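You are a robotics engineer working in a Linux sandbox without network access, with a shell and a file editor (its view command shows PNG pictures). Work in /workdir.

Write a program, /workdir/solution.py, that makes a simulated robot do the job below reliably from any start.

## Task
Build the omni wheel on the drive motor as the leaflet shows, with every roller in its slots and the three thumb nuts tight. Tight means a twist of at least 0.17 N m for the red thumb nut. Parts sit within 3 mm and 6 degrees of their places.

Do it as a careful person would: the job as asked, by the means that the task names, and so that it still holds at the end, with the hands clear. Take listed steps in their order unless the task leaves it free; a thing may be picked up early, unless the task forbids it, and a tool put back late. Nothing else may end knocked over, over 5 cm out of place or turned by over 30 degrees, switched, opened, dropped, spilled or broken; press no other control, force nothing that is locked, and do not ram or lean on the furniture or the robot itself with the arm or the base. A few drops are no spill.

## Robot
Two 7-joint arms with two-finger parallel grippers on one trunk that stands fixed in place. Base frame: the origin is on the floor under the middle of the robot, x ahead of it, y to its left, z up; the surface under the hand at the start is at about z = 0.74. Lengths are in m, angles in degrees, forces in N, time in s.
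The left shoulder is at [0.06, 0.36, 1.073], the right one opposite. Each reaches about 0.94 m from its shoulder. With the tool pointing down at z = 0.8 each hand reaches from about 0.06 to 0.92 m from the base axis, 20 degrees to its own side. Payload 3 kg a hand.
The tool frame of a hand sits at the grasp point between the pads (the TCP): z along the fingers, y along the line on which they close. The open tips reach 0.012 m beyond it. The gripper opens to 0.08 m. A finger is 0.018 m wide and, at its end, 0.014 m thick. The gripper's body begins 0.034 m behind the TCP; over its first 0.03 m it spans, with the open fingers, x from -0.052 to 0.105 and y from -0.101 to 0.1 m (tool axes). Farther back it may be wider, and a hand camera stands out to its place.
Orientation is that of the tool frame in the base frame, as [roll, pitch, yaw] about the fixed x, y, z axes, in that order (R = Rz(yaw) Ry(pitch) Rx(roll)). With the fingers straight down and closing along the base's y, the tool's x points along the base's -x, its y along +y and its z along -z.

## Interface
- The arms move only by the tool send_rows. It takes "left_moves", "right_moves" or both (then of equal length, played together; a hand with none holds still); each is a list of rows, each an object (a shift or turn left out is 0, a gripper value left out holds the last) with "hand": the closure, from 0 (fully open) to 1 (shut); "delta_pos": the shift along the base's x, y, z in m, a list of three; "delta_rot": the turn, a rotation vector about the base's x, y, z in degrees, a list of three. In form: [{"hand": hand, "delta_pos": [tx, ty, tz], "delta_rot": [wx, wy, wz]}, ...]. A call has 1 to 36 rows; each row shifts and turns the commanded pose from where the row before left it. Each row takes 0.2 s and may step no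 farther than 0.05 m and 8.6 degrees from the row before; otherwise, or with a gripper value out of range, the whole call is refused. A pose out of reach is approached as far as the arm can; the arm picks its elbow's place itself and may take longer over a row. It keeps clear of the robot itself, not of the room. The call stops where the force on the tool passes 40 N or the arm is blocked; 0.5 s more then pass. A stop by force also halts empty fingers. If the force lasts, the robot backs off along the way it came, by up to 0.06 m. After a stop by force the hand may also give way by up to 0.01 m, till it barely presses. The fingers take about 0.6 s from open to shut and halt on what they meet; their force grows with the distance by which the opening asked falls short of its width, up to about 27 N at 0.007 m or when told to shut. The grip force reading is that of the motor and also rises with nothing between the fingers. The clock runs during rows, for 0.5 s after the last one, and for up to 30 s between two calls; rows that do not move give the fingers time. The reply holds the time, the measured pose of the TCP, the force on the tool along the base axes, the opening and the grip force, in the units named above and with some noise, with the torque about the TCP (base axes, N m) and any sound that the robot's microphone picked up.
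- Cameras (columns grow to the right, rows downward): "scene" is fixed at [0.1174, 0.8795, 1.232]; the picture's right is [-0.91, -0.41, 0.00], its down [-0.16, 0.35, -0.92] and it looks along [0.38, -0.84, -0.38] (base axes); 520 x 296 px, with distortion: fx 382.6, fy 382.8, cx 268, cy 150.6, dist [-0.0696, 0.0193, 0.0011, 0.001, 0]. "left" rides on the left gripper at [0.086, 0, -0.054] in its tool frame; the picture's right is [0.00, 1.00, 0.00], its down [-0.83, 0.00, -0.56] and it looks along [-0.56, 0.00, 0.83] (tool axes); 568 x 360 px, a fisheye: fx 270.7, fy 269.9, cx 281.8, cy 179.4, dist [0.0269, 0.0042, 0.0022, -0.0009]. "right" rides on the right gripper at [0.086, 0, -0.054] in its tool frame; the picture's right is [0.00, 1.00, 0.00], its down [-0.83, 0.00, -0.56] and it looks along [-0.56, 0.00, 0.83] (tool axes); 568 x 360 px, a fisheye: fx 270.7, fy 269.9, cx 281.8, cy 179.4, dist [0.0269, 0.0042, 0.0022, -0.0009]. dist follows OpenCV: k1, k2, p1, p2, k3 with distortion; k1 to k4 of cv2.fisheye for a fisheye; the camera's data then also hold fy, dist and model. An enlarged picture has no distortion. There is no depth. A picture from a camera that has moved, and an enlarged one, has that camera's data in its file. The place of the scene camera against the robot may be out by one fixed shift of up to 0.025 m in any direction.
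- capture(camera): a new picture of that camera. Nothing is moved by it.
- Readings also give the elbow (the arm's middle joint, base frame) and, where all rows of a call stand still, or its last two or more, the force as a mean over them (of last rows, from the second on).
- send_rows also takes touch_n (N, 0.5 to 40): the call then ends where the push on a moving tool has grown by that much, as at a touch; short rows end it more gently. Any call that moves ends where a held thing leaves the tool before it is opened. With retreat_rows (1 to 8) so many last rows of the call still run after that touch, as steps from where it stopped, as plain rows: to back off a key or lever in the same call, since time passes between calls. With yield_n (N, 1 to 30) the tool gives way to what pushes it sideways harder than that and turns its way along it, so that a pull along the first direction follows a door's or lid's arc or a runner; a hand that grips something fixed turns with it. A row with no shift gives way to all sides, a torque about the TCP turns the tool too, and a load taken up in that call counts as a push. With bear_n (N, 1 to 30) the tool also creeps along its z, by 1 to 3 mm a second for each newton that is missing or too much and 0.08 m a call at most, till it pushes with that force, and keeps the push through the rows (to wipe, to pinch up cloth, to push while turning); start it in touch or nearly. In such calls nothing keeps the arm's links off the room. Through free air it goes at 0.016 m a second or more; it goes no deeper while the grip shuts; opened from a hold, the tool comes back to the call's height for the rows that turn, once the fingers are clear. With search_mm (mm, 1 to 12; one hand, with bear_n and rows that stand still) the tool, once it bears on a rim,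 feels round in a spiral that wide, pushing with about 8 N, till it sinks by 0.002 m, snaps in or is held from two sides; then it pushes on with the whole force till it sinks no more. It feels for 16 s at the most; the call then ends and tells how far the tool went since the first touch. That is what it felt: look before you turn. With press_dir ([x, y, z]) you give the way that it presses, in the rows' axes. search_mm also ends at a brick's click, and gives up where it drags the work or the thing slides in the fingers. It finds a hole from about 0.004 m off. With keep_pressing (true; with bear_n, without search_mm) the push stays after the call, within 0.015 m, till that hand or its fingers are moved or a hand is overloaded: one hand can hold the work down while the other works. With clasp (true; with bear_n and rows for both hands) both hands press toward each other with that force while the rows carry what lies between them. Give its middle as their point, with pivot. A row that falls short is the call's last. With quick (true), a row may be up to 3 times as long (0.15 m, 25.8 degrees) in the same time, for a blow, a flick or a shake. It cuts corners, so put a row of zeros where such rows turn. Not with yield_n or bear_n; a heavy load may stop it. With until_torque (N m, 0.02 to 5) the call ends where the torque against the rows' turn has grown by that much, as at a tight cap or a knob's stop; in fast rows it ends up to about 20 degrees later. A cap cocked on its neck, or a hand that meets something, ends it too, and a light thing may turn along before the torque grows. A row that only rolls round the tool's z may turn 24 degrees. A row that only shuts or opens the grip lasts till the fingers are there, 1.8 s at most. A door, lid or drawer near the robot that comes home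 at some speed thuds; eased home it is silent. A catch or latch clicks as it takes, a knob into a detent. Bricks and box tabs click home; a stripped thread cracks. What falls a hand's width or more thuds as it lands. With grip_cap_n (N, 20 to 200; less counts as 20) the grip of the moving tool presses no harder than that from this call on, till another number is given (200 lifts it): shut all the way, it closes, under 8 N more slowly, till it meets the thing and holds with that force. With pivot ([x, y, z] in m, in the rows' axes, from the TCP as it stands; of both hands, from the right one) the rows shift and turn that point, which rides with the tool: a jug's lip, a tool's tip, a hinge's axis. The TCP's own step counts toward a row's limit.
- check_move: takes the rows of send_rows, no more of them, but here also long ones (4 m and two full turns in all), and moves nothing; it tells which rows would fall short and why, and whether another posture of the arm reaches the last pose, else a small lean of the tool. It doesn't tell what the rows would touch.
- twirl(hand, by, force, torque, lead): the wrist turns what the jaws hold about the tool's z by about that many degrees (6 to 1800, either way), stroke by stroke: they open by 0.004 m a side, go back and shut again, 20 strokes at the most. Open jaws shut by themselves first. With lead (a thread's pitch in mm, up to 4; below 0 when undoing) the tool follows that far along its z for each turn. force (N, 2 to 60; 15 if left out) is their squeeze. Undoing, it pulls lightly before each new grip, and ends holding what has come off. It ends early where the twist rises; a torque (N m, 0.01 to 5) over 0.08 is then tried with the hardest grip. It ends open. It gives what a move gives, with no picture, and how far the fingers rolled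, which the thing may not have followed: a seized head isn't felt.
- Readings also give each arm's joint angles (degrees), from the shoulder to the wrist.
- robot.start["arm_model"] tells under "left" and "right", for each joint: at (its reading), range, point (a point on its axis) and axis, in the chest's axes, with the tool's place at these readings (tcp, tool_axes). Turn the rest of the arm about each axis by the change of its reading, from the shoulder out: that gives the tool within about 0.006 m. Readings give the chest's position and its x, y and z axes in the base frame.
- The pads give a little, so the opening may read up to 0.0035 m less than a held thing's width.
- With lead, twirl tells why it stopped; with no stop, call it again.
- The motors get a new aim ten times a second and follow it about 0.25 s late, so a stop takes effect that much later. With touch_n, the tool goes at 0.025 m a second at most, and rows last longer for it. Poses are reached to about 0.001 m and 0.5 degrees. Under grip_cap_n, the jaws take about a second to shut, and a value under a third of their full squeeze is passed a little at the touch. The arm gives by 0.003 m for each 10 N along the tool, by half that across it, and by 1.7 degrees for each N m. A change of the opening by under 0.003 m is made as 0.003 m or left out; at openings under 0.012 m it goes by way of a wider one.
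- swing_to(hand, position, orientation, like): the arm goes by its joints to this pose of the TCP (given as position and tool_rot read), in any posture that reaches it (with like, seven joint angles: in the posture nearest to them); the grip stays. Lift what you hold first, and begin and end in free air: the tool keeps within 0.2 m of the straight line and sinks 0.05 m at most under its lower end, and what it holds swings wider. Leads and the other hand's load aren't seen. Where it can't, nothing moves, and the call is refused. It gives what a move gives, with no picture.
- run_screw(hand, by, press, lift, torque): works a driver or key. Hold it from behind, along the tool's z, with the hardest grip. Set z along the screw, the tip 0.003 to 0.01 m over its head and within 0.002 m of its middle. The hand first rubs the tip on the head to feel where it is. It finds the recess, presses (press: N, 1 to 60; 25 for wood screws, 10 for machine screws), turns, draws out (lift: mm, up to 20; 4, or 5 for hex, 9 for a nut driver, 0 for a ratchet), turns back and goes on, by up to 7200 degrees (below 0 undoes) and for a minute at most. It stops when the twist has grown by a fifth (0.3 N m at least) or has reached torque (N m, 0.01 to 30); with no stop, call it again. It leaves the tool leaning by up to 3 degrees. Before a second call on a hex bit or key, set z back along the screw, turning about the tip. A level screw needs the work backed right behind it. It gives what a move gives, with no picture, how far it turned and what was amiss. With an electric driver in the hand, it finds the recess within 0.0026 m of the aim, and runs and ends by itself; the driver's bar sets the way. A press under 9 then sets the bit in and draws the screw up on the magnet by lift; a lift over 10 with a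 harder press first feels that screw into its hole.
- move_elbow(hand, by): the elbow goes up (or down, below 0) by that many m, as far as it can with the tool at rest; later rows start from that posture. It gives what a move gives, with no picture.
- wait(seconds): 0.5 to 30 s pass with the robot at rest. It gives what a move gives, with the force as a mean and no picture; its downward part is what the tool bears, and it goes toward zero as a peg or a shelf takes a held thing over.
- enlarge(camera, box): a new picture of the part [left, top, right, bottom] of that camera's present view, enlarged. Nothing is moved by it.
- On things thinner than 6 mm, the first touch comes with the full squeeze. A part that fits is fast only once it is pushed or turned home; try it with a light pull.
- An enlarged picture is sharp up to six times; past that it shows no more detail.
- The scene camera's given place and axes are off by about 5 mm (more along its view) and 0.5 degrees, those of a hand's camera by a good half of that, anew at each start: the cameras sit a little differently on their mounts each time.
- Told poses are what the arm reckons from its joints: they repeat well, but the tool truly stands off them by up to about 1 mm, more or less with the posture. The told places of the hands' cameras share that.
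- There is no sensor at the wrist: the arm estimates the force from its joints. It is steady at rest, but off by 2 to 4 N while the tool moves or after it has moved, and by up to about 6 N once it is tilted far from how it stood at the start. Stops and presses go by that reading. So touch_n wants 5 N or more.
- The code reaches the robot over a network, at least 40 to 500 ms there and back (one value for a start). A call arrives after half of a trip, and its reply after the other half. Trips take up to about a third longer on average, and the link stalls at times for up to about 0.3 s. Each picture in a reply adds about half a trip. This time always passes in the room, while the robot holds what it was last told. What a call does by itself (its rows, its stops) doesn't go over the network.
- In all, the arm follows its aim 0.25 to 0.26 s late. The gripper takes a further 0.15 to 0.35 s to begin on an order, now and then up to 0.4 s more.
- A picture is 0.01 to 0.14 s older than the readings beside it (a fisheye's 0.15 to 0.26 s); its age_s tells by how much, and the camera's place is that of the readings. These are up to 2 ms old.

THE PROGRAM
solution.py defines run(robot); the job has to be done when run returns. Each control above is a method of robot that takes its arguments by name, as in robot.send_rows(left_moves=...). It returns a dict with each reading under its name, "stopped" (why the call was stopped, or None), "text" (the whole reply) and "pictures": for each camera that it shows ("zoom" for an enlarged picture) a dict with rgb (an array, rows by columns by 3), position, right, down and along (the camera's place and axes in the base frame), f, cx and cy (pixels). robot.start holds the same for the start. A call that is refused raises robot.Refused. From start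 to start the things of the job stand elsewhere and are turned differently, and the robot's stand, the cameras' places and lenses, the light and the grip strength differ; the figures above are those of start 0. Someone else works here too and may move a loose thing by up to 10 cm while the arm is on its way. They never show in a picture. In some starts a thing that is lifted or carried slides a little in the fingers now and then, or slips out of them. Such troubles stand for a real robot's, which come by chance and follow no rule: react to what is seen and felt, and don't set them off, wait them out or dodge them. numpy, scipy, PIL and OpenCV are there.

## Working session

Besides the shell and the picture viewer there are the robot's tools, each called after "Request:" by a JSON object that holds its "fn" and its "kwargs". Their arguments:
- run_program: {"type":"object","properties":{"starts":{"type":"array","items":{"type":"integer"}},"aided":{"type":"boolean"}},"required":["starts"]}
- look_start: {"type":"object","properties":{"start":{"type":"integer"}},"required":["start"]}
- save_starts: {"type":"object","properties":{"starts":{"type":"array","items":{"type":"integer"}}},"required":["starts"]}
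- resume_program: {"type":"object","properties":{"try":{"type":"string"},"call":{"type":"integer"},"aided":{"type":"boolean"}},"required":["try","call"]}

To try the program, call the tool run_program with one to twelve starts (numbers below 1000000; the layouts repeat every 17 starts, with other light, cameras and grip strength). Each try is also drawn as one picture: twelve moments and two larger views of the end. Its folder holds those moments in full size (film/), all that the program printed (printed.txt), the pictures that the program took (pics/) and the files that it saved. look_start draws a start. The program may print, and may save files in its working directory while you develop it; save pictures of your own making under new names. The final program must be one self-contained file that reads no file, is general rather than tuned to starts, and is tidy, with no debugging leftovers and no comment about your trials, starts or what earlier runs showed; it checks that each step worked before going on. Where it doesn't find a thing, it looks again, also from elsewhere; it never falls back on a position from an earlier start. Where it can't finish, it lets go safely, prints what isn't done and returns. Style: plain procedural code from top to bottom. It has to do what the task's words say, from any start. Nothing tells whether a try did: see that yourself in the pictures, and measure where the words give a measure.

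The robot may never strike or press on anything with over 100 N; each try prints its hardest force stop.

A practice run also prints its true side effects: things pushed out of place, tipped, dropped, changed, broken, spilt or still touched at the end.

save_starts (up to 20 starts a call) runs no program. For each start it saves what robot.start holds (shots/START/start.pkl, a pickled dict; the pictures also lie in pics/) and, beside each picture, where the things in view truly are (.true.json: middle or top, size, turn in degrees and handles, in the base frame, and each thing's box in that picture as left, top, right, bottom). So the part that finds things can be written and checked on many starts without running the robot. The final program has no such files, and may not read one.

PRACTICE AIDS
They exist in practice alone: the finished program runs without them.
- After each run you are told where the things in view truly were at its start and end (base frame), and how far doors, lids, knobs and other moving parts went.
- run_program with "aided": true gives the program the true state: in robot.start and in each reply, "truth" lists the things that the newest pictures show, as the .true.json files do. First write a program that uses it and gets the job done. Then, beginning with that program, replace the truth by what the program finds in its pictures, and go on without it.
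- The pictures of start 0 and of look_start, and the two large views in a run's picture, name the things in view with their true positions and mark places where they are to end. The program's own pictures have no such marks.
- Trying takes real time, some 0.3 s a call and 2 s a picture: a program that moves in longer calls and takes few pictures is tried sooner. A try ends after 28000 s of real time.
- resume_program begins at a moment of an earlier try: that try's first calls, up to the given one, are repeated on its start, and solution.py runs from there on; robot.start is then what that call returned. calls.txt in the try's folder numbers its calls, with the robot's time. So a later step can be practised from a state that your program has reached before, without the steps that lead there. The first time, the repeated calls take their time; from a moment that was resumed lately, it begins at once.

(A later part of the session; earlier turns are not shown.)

```bash
cd /workdir && cat src/40_scene.py src/70_steps.py
```

```text
# ---------------------------------------------------------------- what is known of the table

SHAPES = (ORANGE, GREY, WHITE, RING, ROLLER, NUT, BUSH)
MOTOR_CLOUDS = ([box((-0.065, 0.065), (-0.065, 0.065), (0.0, BASE_TOP), 0.01), drum(0.04, BASE_TOP, FLANGE_TOP),
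                 drum(0.008, FLANGE_TOP, SHAFT_TOP)] + [drum(0.003, FLANGE_TOP, STUD_TOP, stud) for stud in STUDS])


def is_flat(shape):
    return "edges" in shape


def cloud_of(thing):
    return placed(thing["pose"], thing["shape"]["cloud"])


def seat_of(part):
    """The place of a part of the wheel, in the base frame."""
    return compose(state["motor"], part["pose"])


def mounted():
    return [part for part in state["parts"] if part["on"]]


def loose(shape):
    return [thing for thing in state["things"] if thing["shape"] is shape]


def forget(thing):
    state["things"] = [other for other in state["things"] if other is not thing]


def on_wheel(pose):
    return pose[0][2] > TABLE + FLANGE_TOP


def astray(part):
    """The loose things of a part's shape that lie at its place on the wheel without being seated."""
    return [thing for thing in loose(part["shape"]) if on_wheel(thing["pose"]) and apart(thing["pose"][0], seat_of(part)[0]) < 0.02]


def lacking(shape):
    """How many things of a shape are still to be mounted but not known to lie anywhere."""
    return max(0, sum(part["shape"] is shape and not part["on"] for part in state["parts"]) - len(loose(shape)))


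def fixed_clouds(parts=None):
    """The leaflet, the motor and the parts on it: those that are mounted unless others are named."""
    if not state["motor"]:
        return []
    return ([placed(state["leaflet"], LEAFLET_CLOUD)] + [placed(state["motor"], cloud) for cloud in MOTOR_CLOUDS]
            + [placed(state["motor"], cloud_of(part)) for part in parts or mounted()])


def obstacles(without=None):
    columns = [drum(0.085, TABLE, shoulder(arm)[2] + 0.08, shoulder(arm)) for arm in HANDS]
    return np.vstack(columns + fixed_clouds() + [cloud_of(thing) for thing in state["things"] if thing is not without])


def standing_over(z):
    """What may hide something at this height from the cameras."""
    return [np.maximum(cloud, [-9, -9, z]) for cloud in fixed_clouds() if cloud[:, 2].max() > z + 0.003]


def take_note(view):
    """Brings the list of loose things up to date with a picture."""
    size = view["image"].shape[0]
    for shape in SHAPES:
        if not loose(shape) and not lacking(shape):
            continue
        hiding = standing_over(TABLE + shape["height"]) + fixed_clouds()[:1]
        if shape is NUT or shape is BUSH:
            hiding += [cloud_of(thing) for thing in loose(ORANGE)]
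        poses = [pose for _, pose in (find_flat if is_flat(shape) else find_small)(view, shape, *footprint(view, TABLE), hiding)]
        seen = unhidden(view, hiding)
        for thing in loose(shape):
            replaced = any(is_flat(shape) or shape is BUSH or apart(pose[0], thing["pose"][0]) < 0.016 for pose in poses)
            if replaced or sample(seen, np.clip(project(view, cloud_of(thing)), 0, size)).all():
                forget(thing)
        state["things"] += [{"shape": shape, "pose": pose} for pose in poses]


def note_perched(view):
    """Looks in a picture for lacking things that lie on a plate or on the motor, or lean on something."""
    top = seat_of(top_plate())[0]
    wheel = np.r_[top[:2], max(top[2], TABLE + FLANGE_TOP)]
    plates = [thing["pose"][0] for thing in state["things"] if is_flat(thing["shape"])]
    for shape in filter(lacking, SHAPES):
        known = ([cloud_of(thing) for thing in loose(shape)] + fixed_clouds()[:1]
                 + [placed(seat_of(part), shape["cloud"]) for part in mounted() if part["shape"] is shape])
        if is_flat(shape):
            found = find_leaning(view, shape, *footprint(view, TABLE), known) or find_leaning(view, shape, wheel, 0.17, known)
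        else:
            found = [result for floor in plates + [wheel] for result in find_small(view, shape, floor, 0.09, known)]
        if found:
            state["things"].append({"shape": shape, "pose": max(found, key=lambda result: result[0])[1]})


def note_bare_table(view):
    """Keeps the places that show nothing but table top, as spots to set things aside."""
    grain = 0.005
    centre, half = footprint(view, TABLE)
    image, seen, places = plan_of(view, centre, half, grain, ())
    shares = image / (image.sum(2, keepdims=True) + 1)
    wood = (np.abs(shares - WOOD / WOOD.sum()).sum(2) < 0.09) & (image.sum(2) > 0.6 * WOOD.sum()) & (seen > 0)
    bare = cv2.erode(wood.astype(np.uint8), np.ones((17, 17), np.uint8), borderValue=0)
    state["bare"] += list(places[::6, ::6][bare[::6, ::6] > 0])


def overview(hand, x, y, height=0.58, far=0.34):
    """A picture of the table from high over a place."""
    frame = rot_y(22) @ DOWN
    travel(hand, (np.array([x, y, TABLE + height]) - frame @ MOUNT[0], frame))
    set_fingers(hand, 0.08)
    return look(hand, box((x - 0.28, x + far), (y - 0.3, y + 0.3), (TABLE, TABLE)))


def look_down(point, distance, radius, hands=HANDS, yaws=range(-180, 180, 30)):
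    """A picture of the surroundings of a point from nearly straight above, and the hand that took it."""
    hand = travel_to_any([viewpoint(point, distance, yaw, 20, 8) for yaw in yaws], hands)
    set_fingers(hand, 0.08)
    return look(hand, circle(radius, point[2], 12, point)), hand


def survey():
    """Looks over the whole table."""
    for hand, y in (("left", 0.42), ("right", 0.03), ("right", -0.33)):
        view = overview(hand, 0.44, y)
        take_note(view)
        note_bare_table(view)


def search():
    """Looks for the things that are lacking: where the last trouble was, over the whole table, then place by place."""
    motor = state["motor"][0]
    places = [state["trouble at"], None, motor] + [motor + 0.13 * direction(angle) for angle in (0, 90, 180, 270)]
    places += [(x, y) for x, sign in ((0.62, 1), (0.36, -1)) for y in sign * np.linspace(-0.55, 0.55, 6)]
    for place in places[0 if state["bare"] else 1:]:
        if not any(lacking(shape) for shape in SHAPES):
            break
        try:
            if place is None:
                survey()
            else:
                view = look_down(np.r_[place[:2], TABLE], 0.36, 0.19)[0]
                take_note(view)
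                note_perched(view)
        except Trouble as trouble:
            recover(trouble)
    state["unfound"] = sum(lacking(shape) for shape in SHAPES)
    state["idle"] += 5 * bool(state["unfound"])


def find_motor_and_leaflet():
    for x, y, height in ((0.44, 0.05, 0.58), (0.5, -0.05, 0.52), (0.4, 0.12, 0.5), (0.46, -0.15, 0.58)):
        view = overview("right", x, y, height, 0.5)
        leaflet = find_leaflet(view)
        motor = leaflet and find_motor(view, [placed(leaflet, LEAFLET_CLOUD)])
        if motor:
            state.update(leaflet=leaflet, motor=motor)
            return
    raise Trouble("the motor and the leaflet were not found")


def calibrate(hand):
    """Finds how the camera sits on this hand, and the motor's place, from four views of the motor."""
    motor = state["motor"]
    middle, yaws = motor[0] + 0.07 * UP, np.arange(-180, 180, 15)
    joints, awkward = postures(hand, [viewpoint(middle, 0.25, yaw, 0, 27) for yaw in yaws])
    spin, views = 25 * (len(state["failed"]) % 3), []
    for wrist, tilt in ((40, 0), (-45, 0), (-130, 0), (-90, 28)):
        yaw = yaws[np.argmin(np.abs(joints[:, 6] - wrist - spin) + 100 * awkward)]
        travel(hand, viewpoint(middle, 0.25, yaw, tilt, 27 - 0.6 * tilt))
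        views.append(look(hand, motor[0] + np.vstack([circle(0.092, 0, 12), circle(0.035, STUD_TOP, 12)])))
    options = [[match_pose(view, MOTOR, motor, (angle - 2, angle, angle + 2)) for view in views] for angle in (0, 90, 180, 270)]
    best = max(options, key=lambda option: sum(score for score, _ in option))
    poses = [fit(view, MOTOR, guess, (0.003, 0.005, 0.4, 2))[0] for view, (_, guess) in zip(views, best)]
    correction, motor, quality = solve_mount(views, poses)
    if quality < 0.45:
        raise Trouble("the %s camera's views of the motor do not agree" % hand)
    state["mount"][hand], state["motor"] = correction, motor
    state["calibrated"].append(hand)


# ---------------------------------------------------------------- the wheel

NUT_STARTED = 0.1422
NUT_TWISTS = (0.23, 0.19)


def wheel_parts():
    """The parts in the leaflet's order, with their places in the motor's frame. Like parts share a step."""
    z = FLANGE_TOP
    steps = [(BUSH, [((z + BUSH_HEIGHT) * UP, np.eye(3))])]
    for shape in (GREY, ORANGE, WHITE, RING):
        z += shape["height"]
        steps.append((shape, [(z * UP, np.eye(3))]))
        if shape is GREY or shape is ORANGE:
            steps.append((ROLLER, [(ROLLER_CIRCLE * direction(angle) + (z - POCKET_SINK) * UP, rot_z(angle + 90) @ rot_y(90))
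                                   for angle in shape["gaps_at"] + 60 * np.arange(6)]))
    steps.append((NUT, [(stud + NUT_STARTED * UP, np.eye(3)) for stud in STUDS]))
    return [{"shape": shape, "pose": pose, "step": step, "on": False, "turned": False, "tightened": 0}
            for step, (shape, poses) in enumerate(steps) for pose in poses]


def next_parts():
    """The parts of the first step that is not complete."""
    missing = [part for part in state["parts"] if not part["on"]]
    return [part for part in missing if part["step"] == missing[0]["step"]]


def top_plate():
    """The uppermost plate or ring on the motor, or else the motor itself."""
    bare = {"shape": MOTOR, "pose": (np.zeros(3), np.eye(3)), "step": -1}
    return ([bare] + [part for part in mounted() if is_flat(part["shape"])])[-1]


def shift_motor(part, pose):
    """Takes the motor to stand where a part of it is seen at this pose."""
    state["motor"] = (np.r_[pose[0][:2], TABLE], rot_z(heading((pose[1] @ part["pose"][1].T)[:, 0])))


def track(view, hiding=()):
    """Follows the motor, which may slide on the table, by its uppermost plate. Tells whether that is in its place."""
    plate = top_plate()
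    guess = seat_of(plate)
    covers = fixed_clouds()[1 + len(MOTOR_CLOUDS):] if plate["shape"] is MOTOR else standing_over(guess[0][2])
    pose, quality = fit_closely(view, plate["shape"], guess, (0.002, 0.001, 0.4, 1.5), 0.003, covers + list(hiding))
    found = quality > 0.55 and abs(pose[0][2] - guess[0][2]) < 0.003
    if found:
        shift_motor(plate, pose)
    return found


def inspect(view, part):
    """Whether a part is seen in its place, and its pose if it is seen there or near."""
    shape, seat = part["shape"], seat_of(part)
    pose, quality = refit(view, shape, seat, (0.002, 0.003, 3, 3), 0.004)
    if quality < 0.58:
        return False, None
    sideways, height, lean = shape["play"]
    ray = (seat[0] - view["pose"][0]) / np.linalg.norm(seat[0] - view["pose"][0])
    tilt = np.degrees(np.cross(seat[1][:, 2], pose[1][:, 2]))
    seated = (np.linalg.norm(np.cross(pose[0] - seat[0], ray)) < sideways and pose[0][2] - seat[0][2] < height
              and np.linalg.norm(tilt) < lean and abs(tilt @ ray) < 2.5)
    return seated, no_lower(view, pose, seat[0][2])


def check_wheel(hands=HANDS):
    """Finds the motor anew and sees which of the small parts over its uppermost plate are in their places."""
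    plate = top_plate()
    unsure = [part for part in state["parts"] if part["step"] == plate["step"] + 1 and not is_flat(part["shape"])]
    yaws, sightings = np.arange(-180, 180, 30), []
    for _ in range(3):
        centre = state["motor"][0] + max(FLANGE_TOP, plate["pose"][0][2]) * UP
        view, hand = look_down(centre, 0.2, 0.09, hands, yaws)
        yaws = yaws[np.abs(wrap(yaws - heading(-view["tool"][1][:, 0]))) > 40]
        if not track(view):
            wide = look_down(centre, 0.38, 0.2, (hand,))[0]
            score, pose = match_pose(wide, plate["shape"], seat_of(plate), np.arange(-28, 29, 2))
            if score > 0.3:
                shift_motor(plate, pose)
            continue
        sightings = [(part, *inspect(view, part)) for part in unsure]
        for part, seated, _ in sightings:
            if seated:
                record(part, True)
        unsure = [part for part, seated, pose in sightings if not seated and (pose or part["on"])]
        if not unsure:
            state["doubt"] = False
            return
    if not sightings:
        raise Trouble("the motor was not found again")
    for part, seated, pose in sightings:
        if not seated and not part["turned"]:
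            record(part, False, pose)
    state["doubt"] = False
    raise Trouble("a %s is not in its place" % unsure[0]["shape"]["name"])


def record(part, seated, pose=None):
    """Notes that a part is in its place, or that it is loose at a pose near it, or that it is not there."""
    part["on"] = seated
    for thing in astray(part):
        forget(thing)
    if pose and not seated:
        state["things"].append({"shape": part["shape"], "pose": pose})


def lower(hand, seat, entry):
    """Brings the load down onto its seat, which it begins to enter this far above, as far as the hand has room."""
    load = state["load"][hand]
    move(hand, raised(tool_at(seat, load["held"]), entry + 0.016), 0.012)
    measure_load(hand)
    goal = tool_at(seat, load["held"])
    least, most = load["shape"]["drop"]
    drop = release_height(goal, load["way"]["gap"], obstacles(), least, most + 0.004)
    if not np.isfinite(drop):
        raise Trouble("the hand has no room to put the %s on" % load["shape"]["name"])
    if not feel(hand, raised(goal, entry + 0.004)):
        settle(hand, raised(goal, entry + 0.004))
    for size in (0.0, 0.0012, 0.002, 0.002):
        if size:
            wiggle(hand, seat[0], size)
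        feel(hand, raised(goal, drop))
        check_load(hand)
        short = tool(hand)[0][2] - goal[0][2] - drop
        if short < 0.002:
            return
    if short > 0.0035:
        raise Trouble("the %s does not go down" % load["shape"]["name"])


def press_home(hand, pose):
    """Works a plate that hangs on the rollers' ends down, with the open fingers on either side of its hub."""
    travel_to_any([(pose[0] + 0.05 * UP, rot_z(heading(pose[1][:, 0]) + angle) @ DOWN) for angle in range(30, 360, 60)], (hand,))
    set_fingers(hand, 0.072)
    goal = (np.r_[pose[0][:2], pose[0][2] + FINGERTIP - 0.009], tool(hand)[1])
    for size in (0.001, 0.002):
        feel(hand, goal)
        wiggle(hand, pose[0], size)
    feel(hand, goal)
    move(hand, raised(tool(hand), 0.1))


def put_on(hand, parts):
    """Mounts the load as one of these like parts and sees that it is in its place."""
    load = state["load"][hand]
    shape = load["shape"]
    load["tries"] -= 1
    parts = [part for part in parts if not astray(part)] or parts
    _, seat, number = best_seat(hand, shape, load["way"], [seat_of(part) for part in parts], obstacles())
    if not seat:
        raise Trouble("no way was found to mount the %s" % shape["name"])
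    part, place = parts[number], compose(inverse(state["motor"]), seat)
    entry = 0.016 if shape is ROLLER else STUD_TOP + shape["height"] - place[0][2]
    travel(hand, raised(tool_at(seat, load["way"]["held"]), max(entry + 0.035, STUD_TOP + 0.04 - place[0][2])))
    state["doubt"] = True
    below = [] if is_flat(shape) else [placed(seat_of(top_plate()), 0.8 * top_plate()["shape"]["cloud"])]
    view = measure_load(hand, below)
    if below and not track(view, [placed(compose(view["tool"], load["held"]), shape["cloud"])]):
        raise Trouble("the motor is not where it was")
    seat = compose(state["motor"], place)
    lower(hand, seat, entry)
    let_go(hand, seat)
    seated, pose = inspect(look(hand, around(shape, seat)), part)
    record(part, seated, pose or seat)
    if not seated:
        raise Trouble("the %s is not seen in its place" % shape["name"])
    state["doubt"] = False


def seat_plate(part):
    """Looks again at a plate that was not seen in its place, and presses it home if it hangs."""
    for _ in range(3):
        view, hand = look_down(seat_of(part)[0], 0.2, 0.09)
        seated, pose = inspect(view, part)
        if pose:
            record(part, seated, pose)
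        if seated or (pose and part["shape"] is GREY):
            break
        if pose:
            press_home(hand, pose)
        else:
            state["failed"].append(state["aim"])
    state["doubt"] = False


def grip_nut(hand, nut):
    """Turns the open hand back, sees where the nut is and takes hold of it."""
    roll(hand, 100 - side(hand) * (joint_angles(hand)[6] + 45), 23.9)
    guess = seat_of(nut)
    pose, quality = fit_closely(look(hand, around(NUT, guess)), NUT, guess, (0.003, 0.003, 1, 8), 0.003)
    if quality < 0.65:
        raise Trouble("the nut is not seen on its stud")
    state["motor"] = (state["motor"][0] + (pose[0] - guess[0]) * [1, 1, 0], state["motor"][1])
    nut["pose"] = (np.r_[nut["pose"][0][:2], pose[0][2] - TABLE], nut["pose"][1])
    grip = (pose[0], rot_z(heading(-tool(hand)[1][:, 0])) @ DOWN)
    if feel(hand, grip) if tool(hand)[0][2] - pose[0][2] > 0.005 else move(hand, grip):
        raise Trouble("the fingers met something over the nut")
    if abs(set_fingers(hand, 0.0) - 0.0235) > 0.003:
        raise Trouble("the fingers did not close on the nut")


def tighten(nut):
    """Screws a nut down stroke by stroke, until two strokes in a row meet the twist at once.

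    Every stroke goes on as far as the grip holds. A grip that keeps slipping is asked for the smaller twist.
    """
    hand = travel_to_any([(seat_of(nut)[0] + 0.045 * UP, rot_z(yaw) @ DOWN) for yaw in range(-180, 180, 30)])
    set_fingers(hand, NUT_GAP)
    state["doubt"] = True
    firm = 0
    for stroke in range(28):
        try:
            grip_nut(hand, nut)
            nut["turned"] = True
            if nut["pose"][0][2] > top_plate()["pose"][0][2] + NUT_HEIGHT + 0.0013:
                roll(hand, -190, 23.9, 0.001)
            else:
                firm = firm + 1 if roll(hand, -42, 6, until_torque=NUT_TWISTS[stroke >= 20]) else 0
                roll(hand, -140, 15, until_torque=0.4)
        finally:
            set_fingers(hand, NUT_GAP)
        if firm == 2:
            nut["tightened"] += 1
            state["doubt"] = False
            move(hand, raised(tool(hand), 0.06), 0.012)
            return
    raise Trouble("the nut does not get tight")


# ---------------------------------------------------------------- the job

def fetch(parts):
    """Picks up one of these like parts, or else a thing that has to be moved aside first.

    No nut is put on while another is missing: that one may lie on the wheel, where the turning fingers would meet it.
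    """
    shape = parts[0]["shape"]
    needed = len(parts) if shape is NUT else 1
    if len(loose(shape)) < needed or sum(lacking(other) for other in SHAPES) > state["unfound"]:
        search()
    if len(loose(shape)) < needed:
        state["doubt"] = True
        raise Trouble("a %s is missing" % shape["name"])
    choice = next(filter(None, choices(parts)), None)
    if not choice:
        state["doubt"] = True
        for thing in loose(shape)[:3]:
            take_note(look_down(thing["pose"][0], 0.3, 0.15)[0])
        raise Trouble("no hand can take the %s" % shape["name"])
    if choice["tries"] > 0 and is_flat(shape) and not on_wheel(choice["pose"]):
        check_wheel((choice["hand"],))
    pick(choice)


def advance():
    """Does the next piece of work; tells whether the job is done."""
    parts = next_parts()
    holders = [hand for hand in HANDS if state["load"][hand]]
    slack = [part for part in mounted() if part["shape"] is NUT and part["tightened"] < (1 if parts else 2)]
    covered = parts and is_flat(parts[0]["shape"]) and astray(parts[0])
    if len(state["calibrated"]) < 2:
        if not state["calibrated"] or state["failed"]:
            find_motor_and_leaflet()
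        calibrate("left" if state["calibrated"] else "right")
    elif holders and state["load"][holders[0]]["tries"] > 0:
        put_on(holders[0], parts)
    elif holders:
        set_aside(holders[0])
    elif state["doubt"] and covered:
        seat_plate(parts[0])
    elif state["doubt"]:
        check_wheel()
    elif slack:
        tighten(slack[0])
    elif parts:
        fetch(parts)
    else:
        check_wheel()
        return True
    return False


def recover(trouble):
    """Remembers which aim failed, sees what the hands still hold and lifts them clear."""
    print("Trying again:", trouble)
    state["failed"].append(state["aim"])
    state["trouble at"] = tool(state["aim"][0])[0]
    for hand in HANDS:
        load = state["load"][hand]
        if load and opening(hand) < load["width"] - 0.004:
            state["load"][hand] = None
        rise(hand)


def withdraw():
    """Sets down what the hands still hold and takes them away from the work."""
    for hand in HANDS:
        for _ in range(4):
            try:
                if state["load"][hand]:
                    set_aside(hand)
                park(hand)
                break
            except Trouble as trouble:
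                recover(trouble)


def build():
    """Works on until the job is done or many attempts in a row have brought nothing; tells whether it is done."""
    best = 0
    while state["idle"] < 45:
        try:
            if advance():
                return True
        except Trouble as trouble:
            recover(trouble)
        progress = len(state["calibrated"]) + sum(part["on"] + part["tightened"] for part in state["parts"])
        state["idle"] += 1
        if progress > best:
            best, state["idle"], state["failed"] = progress, 0, []
    return False


def run(robot):
    state.update({"robot": robot, "reading": robot.start, "mount": {hand: np.zeros(6) for hand in HANDS}, "calibrated": [],
                  "motor": None, "leaflet": None, "parts": wheel_parts(), "things": [], "bare": [], "unfound": 0,
                  "load": {hand: None for hand in HANDS}, "doubt": False, "failed": [], "idle": 0, "trouble at": None})
    state["aim"] = ("right", tool("right"))
    rows = [{"delta_pos": [0.0, 0.0, 0.04]}] * 4
    command("send_rows", left_moves=rows, right_moves=rows)
    done = build()
    withdraw()
    if done:
        print("The wheel is built and its three nuts are tight.")
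    else:
        undone = [part["shape"]["name"] + (" (not tight)" if part["on"] else "") for part in state["parts"]
                  if not part["on"] or (part["shape"] is NUT and not part["tightened"])]
        print("Not done:", ", ".join(undone) or "the last check of the wheel")
```

```bash
cd /workdir && cat src/60_handling.py src/50_planning.py
```

```text
# ---------------------------------------------------------------- picking and setting down

def around(shape, pose, margin=0.012):
    """The corners of a box around a thing, to frame a picture."""
    cloud = placed(pose, shape["cloud"])
    return box(*zip(cloud.min(0) - [margin, margin, 0], cloud.max(0) + [margin, margin, 0]))


def refit(view, shape, guess, spread, reach):
    """A close fit that leaves out what the motor and its parts hide."""
    return fit_closely(view, shape, guess, spread, reach, standing_over(placed(guess, shape["cloud"])[:, 2].max()))


def locate(hand, thing, reach):
    """Takes a picture of a loose thing and sets its pose right; forgets it if it is not there."""
    shape = thing["shape"]
    view = look(hand, around(shape, thing["pose"]))
    pose, quality = refit(view, shape, thing["pose"], (0.004, 0.004, shape["sway"], 8), reach)
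    if shape is NUT and quality < 0.85:
        rival = find_tumbled(view, pose, [placed(seat_of(part), NUT["cloud"]) for part in mounted() if part["shape"] is NUT])
        if rival[1] > max(0.72, quality + 0.08) and rival[0][1][:, 2] @ pose[1][:, 2] < 0.98:
            thing["pose"] = rival[0]
            raise Trouble("the nut lies another way than it seemed to")
    if quality < 0.6:
        forget(thing)
        raise Trouble("the %s is not where it was" % shape["name"])
    thing["pose"] = pose


def pick(choice):
    """Takes a loose thing in the chosen way and lifts it."""
    hand, thing, way = choice["hand"], choice["thing"], choice["way"]
    shape = thing["shape"]
    thing["pose"] = choice["pose"]
    travel(hand, backed(tool_at(thing["pose"], way["held"]), HOVER))
    set_fingers(hand, way["gap"])
    for distance, reach in ((0.035, 0.006), (0.0, 0.002)):
        locate(hand, thing, reach)
        grip = tool_at(thing["pose"], way["held"])
        if clearance(grip, way["gap"], obstacles(thing)) < 0.0005:
            raise Trouble("there is no room to grip the %s that way" % shape["name"])
        stopped = move(hand, backed(grip, distance), 0.015) if distance else feel(hand, grip)
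        if stopped and np.linalg.norm(tool(hand)[0] - grip[0]) > 0.0015:
            forget(thing)
            raise Trouble("the fingers met something over the %s" % shape["name"])
    settle(hand, grip)
    width = set_fingers(hand, 0.0)
    forget(thing)
    if not way["width"] - 0.005 < width < (way["gap"] - 0.005 if way["pinch"] else way["width"] + 0.004):
        set_fingers(hand, max(way["gap"], min(0.08, width + 0.008)))
        raise Trouble("the grip on the %s closed to %.1f mm" % (shape["name"], 1000 * width))
    state["load"][hand] = {"shape": shape, "held": compose(inverse(tool(hand)), thing["pose"]), "way": way, "width": width,
                           "tries": choice["tries"], "origin": thing["pose"]}
    move(hand, raised(tool(hand), 0.008), 0.004)
    check_load(hand)
    if on_wheel(thing["pose"]):
        rise(hand)
    else:
        move(hand, backed(raised(grip, 0.008), HOVER))
    check_load(hand)
    if is_flat(shape) and abs(thing["pose"][0][2] - shape["height"] - TABLE) < 0.003:
        state["bare"].append(np.r_[thing["pose"][0][:2], TABLE])


def check_load(hand):
    load = state["load"][hand]
    if opening(hand) < load["width"] - 0.004:
        raise Trouble("the %s slipped out of the fingers" % load["shape"]["name"])


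def measure_load(hand, more=()):
    """Sees how the thing lies in the fingers. The picture shows more points too, and is returned."""
    load = state["load"][hand]
    view = look(hand, np.vstack([around(load["shape"], compose(tool(hand), load["held"]), 0.007), *more]))
    check_load(hand)
    pose, quality = None, -1.0
    for slide in ((0, 0, 0), (0.007, 0, 0.003), (-0.007, 0, 0.003), (0, 0, 0.007)):
        if quality < 0.8:
            guess = compose(view["tool"], (load["held"][0] + slide, load["held"][1]))
            pose, quality = max((pose, quality), fit_closely(view, load["shape"], guess, (0.002, 0.002, 4, 3), 0.003),
                                key=lambda result: result[1])
    if quality < 0.55:
        raise Trouble("the %s is not seen well in the fingers" % load["shape"]["name"])
    load["held"] = compose(inverse(view["tool"]), pose)
    return view


def let_go(hand, pose):
    """Opens the fingers and draws them up. The load becomes a loose thing at this pose, which is returned."""
    load = state["load"][hand]
    set_fingers(hand, load["way"]["gap"])
    thing = {"shape": load["shape"], "pose": pose}
    state["load"][hand] = None
    state["things"].append(thing)
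    move(hand, raised(tool(hand), 0.012), 0.006)
    move(hand, raised(tool(hand), 0.075))
    return thing


def set_aside(hand):
    """Sets the load down on a bare spot of the table, or else where it came from."""
    load = state["load"][hand]
    seats = spare_seats(load["shape"], load["origin"], load["way"]["pinch"])
    seat = (seats and best_seat(hand, load["shape"], load["way"], seats, obstacles())[1]) or load["origin"]
    travel(hand, raised(tool_at(seat, load["way"]["held"]), 0.1))
    if load["tries"] == 0:
        load["tries"] -= 1
        measure_load(hand)
    goal = tool_at(seat, load["held"])
    if not move(hand, raised(goal, 0.03), 0.015):
        feel(hand, raised(goal, min(0.02, release_height(goal, load["way"]["gap"], obstacles(), 0.0, 0.02))), 6)
    check_load(hand)
    locate(hand, let_go(hand, seat), 0.006)


# ---------------------------------------------------------------- choosing grips

HOVER = 0.11
NUT_GAP = 0.034


def hold(grip, width, gap, penalty=0.0, mounts=True):
    """A way to hold a thing: the tool's pose in the thing's frame, the width between the pads and the opening around it."""
    return {"held": inverse(grip), "width": width, "gap": gap, "penalty": penalty, "mounts": mounts, "pinch": False}


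def from_above(tip, tilt):
    """A tool pose, leaning away from its camera by a tilt, whose lowest fingertip corner is as deep as this point."""
    frame = rot_y(tilt) @ DOWN
    return np.array(tip) + 0.009 * abs(np.sin(np.radians(tilt))) * UP - FINGERTIP * frame[:, 2], frame


def plate_holds(shape, depth, tilts):
    """The pads wedge into two gaps, between the hub and the arms that flank the gap between them."""
    return [hold(compose((np.zeros(3), rot_z(shape["gaps_at"])),
                         from_above((0.034 - 0.003 * np.tan(np.radians(tilt)), 0, -depth), tilt)), 0.072, 0.08, tilt / 60)
            for tilt in tilts]


def spins(step, first=(np.zeros(3), np.eye(3))):
    return [((first[0], first[1] @ rot_z(angle)), 0.0) for angle in range(0, 360, step)]


# drop: how far over its place a thing is let go, at the least and at the most. turns: the turns that leave it as it is,
# each with a cost. play: how far it may be seen off its place, sideways, in height and in lean.
# The bush's last hold serves to stand it up when it has fallen over. The nut's last ones take it when it lies on its
# rim, and lay it on its rim when it is upside down.
END_GRIP = (np.array([-FINGERTIP - AXLE_RADIUS - 0.0012, 0, 0]), rot_y(90) @ rot_z(90))
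FLAT = {"turns": spins(60), "play": (0.004, 0.002, 1.5)}
GREY.update(FLAT, drop=(0.0, 0.002), holds=plate_holds(GREY, 0.0105, (14, 24)))
ORANGE.update(FLAT, drop=(0.0, 0.002), holds=plate_holds(ORANGE, 0.012, (0, 14, 24)))
WHITE.update(FLAT, drop=(0.0, 0.011), holds=plate_holds(WHITE, 0.0065, (0, 10)))
RING.update(FLAT, drop=(0.0, 0.003),
            holds=[hold(compose((np.zeros(3), rot_z(angle)), from_above((0, 0, -0.0055), tilt)), 0.078, 0.08, abs(tilt) / 60)
                   for angle in (0, 30) for tilt in (0, 15, -15, 30)])
BUSH.update(drop=(0.029, 0.032), turns=spins(15) + spins(15, (-BUSH_HEIGHT * UP, rot_x(180))), play=(0.0025, 0.007, 9.0),
            holds=[hold(from_above((0, 0, -0.009 - tilt / 8000), tilt), 2 * BUSH_RADIUS, 0.036, tilt / 60, tilt < 20)
                   for tilt in (0, 8, 15, 30, 42)]
            + [hold(backed((-0.007 * UP, rot_y(68) @ DOWN), 0.006), 2 * BUSH_RADIUS, 0.036, 2.5, False)])
NUT.update(drop=(0.0, 0.002), turns=spins(15), play=(0.0025, 0.008, 9.0),
           holds=[hold(from_above((0, 0, -0.0115 - abs(tilt) / 20000), tilt), 0.024, NUT_GAP, abs(tilt) / 40, tilt < 30)
                  for tilt in (0, 7, 15, -12, 24, -24, 36)]
           + [hold(backed((-0.005 * UP, rot_y(tilt) @ DOWN), 0.007), 0.024, NUT_GAP, 1.5) for tilt in (62, 72, 84)]
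           + [hold(compose((np.zeros(3), rot_x(180)), from_above((-0.0045, 0, 0.0015), 50)), 0.024, NUT_GAP, 2.5, False)])
ROLLER.update(drop=(0.0, 0.004), play=(0.0022, 0.003, 9.0),
              turns=[((np.zeros(3), rot_x(flip) @ rot_z(lean)), abs(lean) / 50)
                     for flip in (0, 180) for lean in (0, 8, -8, 18, -18, 30, -30)],
              holds=[hold(END_GRIP, 2 * ROLLER_HALF, 0.046)]
              + [hold(compose((np.zeros(3), rot_y(-90)), from_above((0, 0, -0.004 - abs(tilt) / 10000), tilt)),
                      2 * ROLLER_RADIUS, 0.034, abs(tilt) / 60, False) for tilt in (0, 10, -10, 20, -20, 32)])
PINCHES = [(compose((np.zeros(3), rot_z(yaw)), from_above((shift, 0, -depth), tilt)), abs(tilt) / 60 + penalty)
           for yaw in range(0, 360, 15) for tilt in (0, 12, -12, 24, -24, 36, 48)
           for shift, depth, penalty in ((0, 0.005, 0), (0.007, 0.005, 0.5), (-0.007, 0.005, 0.5), (0, 0.001, 1))]


def tool_at(pose, held):
    """The tool's pose that has a held thing at this pose."""
    return compose(pose, inverse(held))


def variants(shape, pose):
    return [(compose(pose, change), penalty) for change, penalty in shape["turns"]]


def least_costly(costs, extra):
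    """The lowest sum of a cost and its dearer extra, which is worked out only where it can matter; and its number."""
    best = (np.inf, None)
    for number in np.argsort(costs):
        if costs[number] >= best[0]:
            break
        total = costs[number] + extra(number)
        if total < best[0]:
            best = (total, number)
    return best


def best_pick(hand, thing, way, cloud):
    """Cost of the best pick of a thing with this hold, and the thing's pose turned to suit it."""
    options = variants(thing["shape"], thing["pose"])
    poses = [tool_at(pose, way["held"]) for pose, _ in options]
    costs = reach_costs(hand, poses, [backed(pose, HOVER) for pose in poses]) + [penalty for _, penalty in options]
    screens = cloud[cloud[:, 2] > max(TABLE + 0.05, thing["pose"][0][2] + 0.06)]

    def cramped(number):
        room = clearance(poses[number], way["gap"], cloud)
        hover = backed(poses[number], HOVER)
        if room < 0.002 or clearance(hover, way["gap"], cloud) < 0.02:
            return np.inf
        eye = placed(hover, MOUNT[0])
        ray = eye - thing["pose"][0]
        beside = screens - thing["pose"][0] - np.outer(np.clip((screens[:, 2] - thing["pose"][0][2]) / ray[2], 0, 1), ray)
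        hidden = np.linalg.norm(beside, axis=1).min() < 0.015
        return np.inf if hidden else max(0.0, 1 - room / 0.004) + 0.3 * max(0.0, 1 - room / 0.012)

    cost, number = least_costly(costs, cramped)
    return cost, number is not None and options[number][0]


def release_height(pose, gap, cloud, least, most):
    """How far over a pose the hand has to stay to be clear of everything; infinite if that is more than the most."""
    height = least
    while height <= most:
        room = clearance(raised(pose, height), gap, cloud)
        if room >= 0.0008:
            return height
        height += max(0.0003, 0.0008 - room)
    return np.inf


def best_seat(hand, shape, way, seats, cloud):
    """Cost of the best way to set a thing with this hold on one of the seats, its pose there, and that seat's number."""
    options = [(pose, penalty, number) for number, seat in enumerate(seats) for pose, penalty in variants(shape, seat)]
    poses = [tool_at(pose, way["held"]) for pose, _, _ in options]
    costs = reach_costs(hand, poses, [raised(pose, 0.1) for pose in poses]) + [option[1] for option in options]
    leaflet = fixed_clouds()[0]

    def cramped(number):
        near_leaflet = clearance(raised(poses[number], 0.02), way["gap"], leaflet) < 0.018
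        return np.inf if near_leaflet else 60 * release_height(poses[number], way["gap"], cloud, *shape["drop"])

    cost, number = least_costly(costs, cramped)
    return (cost,) + ((None, None) if number is None else options[number][::2])


def plan(things, seats, mounting):
    """The best hand, thing and hold with which to bring one of these like things to one of the seats, or None."""
    best, seatings = None, {}
    for thing in things:
        cloud = obstacles(thing)
        for hand in HANDS:
            for kind, way in enumerate(thing["shape"]["holds"]):
                if mounting and not way["mounts"]:
                    continue
                if (hand, kind) not in seatings:
                    seatings[hand, kind] = best_seat(hand, thing["shape"], way, seats, cloud)[0]
                cost = (seatings[hand, kind] - 0.6 * parked(hand) + way["penalty"]
                        + 10 * min(0.19, apart(thing["pose"][0], state["motor"][0])))
                if cost < (best["cost"] if best else np.inf):
                    pick_cost, pose = best_pick(hand, thing, way, cloud)
                    if cost + pick_cost < (best["cost"] if best else np.inf):
                        best = {"cost": cost + pick_cost, "hand": hand, "thing": thing, "way": way, "pose": pose,
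                                "tries": 2 * mounting}
    return best


def plan_pinch(thing):
    """The best pinch about its middle, at any turn of the hand, for a small thing that no proper hold can take; or None."""
    if is_flat(thing["shape"]):
        return None
    points, cloud = cloud_of(thing), obstacles(thing)
    stand_in = {"shape": {"turns": PINCHES}, "pose": ((points.min(0) + points.max(0)) / 2, np.eye(3))}
    way = hold((np.zeros(3), np.eye(3)), NUT_HEIGHT, 0.038 if thing["shape"] is NUT else 0.063)
    cost, grip, hand = min((best_pick(hand, stand_in, way, cloud) + (hand,) for hand in HANDS), key=lambda option: option[0])
    return grip and {"cost": cost, "hand": hand, "thing": thing, "pose": thing["pose"], "tries": -1,
                     "way": dict(way, held=compose(inverse(grip), thing["pose"]), pinch=True)}


def plan_aside(thing):
    seats = spare_seats(thing["shape"], thing["pose"])
    return seats and plan([thing], seats, False)


def spare_seats(shape, pose, as_it_lay=False):
    """Poses on the bare table, close to where a thing lay, in which it is out of the way and easy to take again."""
    radius = shape.get("radius", AXLE_HALF)
    cloud = obstacles()
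    spots = [spot for spot in state["bare"] if 0.3 < spot[0] < 0.7 and abs(spot[1]) < 0.6
             and apart(spot, state["motor"][0]) > 0.18 + radius and placed(inverse(state["leaflet"]), spot)[0] < -0.07 - radius]
    rooms = [np.linalg.norm(cloud[:, :2] - spot[:2], axis=1).min() - radius for spot in spots]
    costs = [apart(spot, pose[0]) + 12 * max(0.0, 0.035 - room) if room > 0.008 else np.inf for spot, room in zip(spots, rooms)]
    height, frames = shape["height"], tipped(90, 180)[::6] if shape is ROLLER else [np.eye(3)]
    if as_it_lay:
        height, frames = -(shape["cloud"] @ pose[1][2]).min(), [rot_z(angle) @ pose[1] for angle in range(0, 360, 45)]
    elif shape is NUT and pose[1][2, 2] < -0.8:
        height, frames = NUT_RADIUS, tipped(98)[::4]
    return [(spots[number] + height * UP, frame)
            for number in np.argsort(costs)[:12:3] if np.isfinite(costs[number]) for frame in frames]


def trapped(thing):
    """Whether the finished wheel would leave no easy way to take this loose thing."""
    cloud = np.vstack(fixed_clouds(state["parts"]) + [obstacles(thing)])
    return (apart(thing["pose"][0], state["motor"][0]) < 0.19
            and all(best_pick(hand, thing, way, cloud)[0] + way["penalty"] - 0.6 * parked(hand) > 1.2
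                    for way in thing["shape"]["holds"] for hand in HANDS))


def in_the_way(shape):
    """The loose things that have to be moved aside before one of this shape is mounted."""
    others = [thing for thing in state["things"] if thing["shape"] is not shape]
    found = [thing for thing in others if on_wheel(thing["pose"]) or ((shape is GREY or shape is ORANGE) and trapped(thing))]
    for plate in loose(shape) if is_flat(shape) else ():
        found += [thing for thing in others if not is_flat(thing["shape"])
                  and np.linalg.norm((cloud_of(thing) - plate["pose"][0])[:, :2], axis=1).min() < shape["radius"] + 0.001]
    return found


def choices(parts):
    """Picks that bring one of these like parts nearer to its place, the most fitting first; None for those that fail."""
    shape = parts[0]["shape"]
    wanted = [thing for thing in loose(shape) if on_wheel(thing["pose"])] or loose(shape)
    neighbours = [thing for thing in state["things"] if thing["shape"] is not shape
                  and any(apart(thing["pose"][0], other["pose"][0]) < 0.12 for other in wanted)]
    for thing in in_the_way(shape):
        yield plan_aside(thing) or plan_pinch(thing)
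    yield plan(wanted, [seat_of(part) for part in parts], True)
    yield from map(plan_aside, wanted + neighbours)
    yield from map(plan_pinch, wanted)
```

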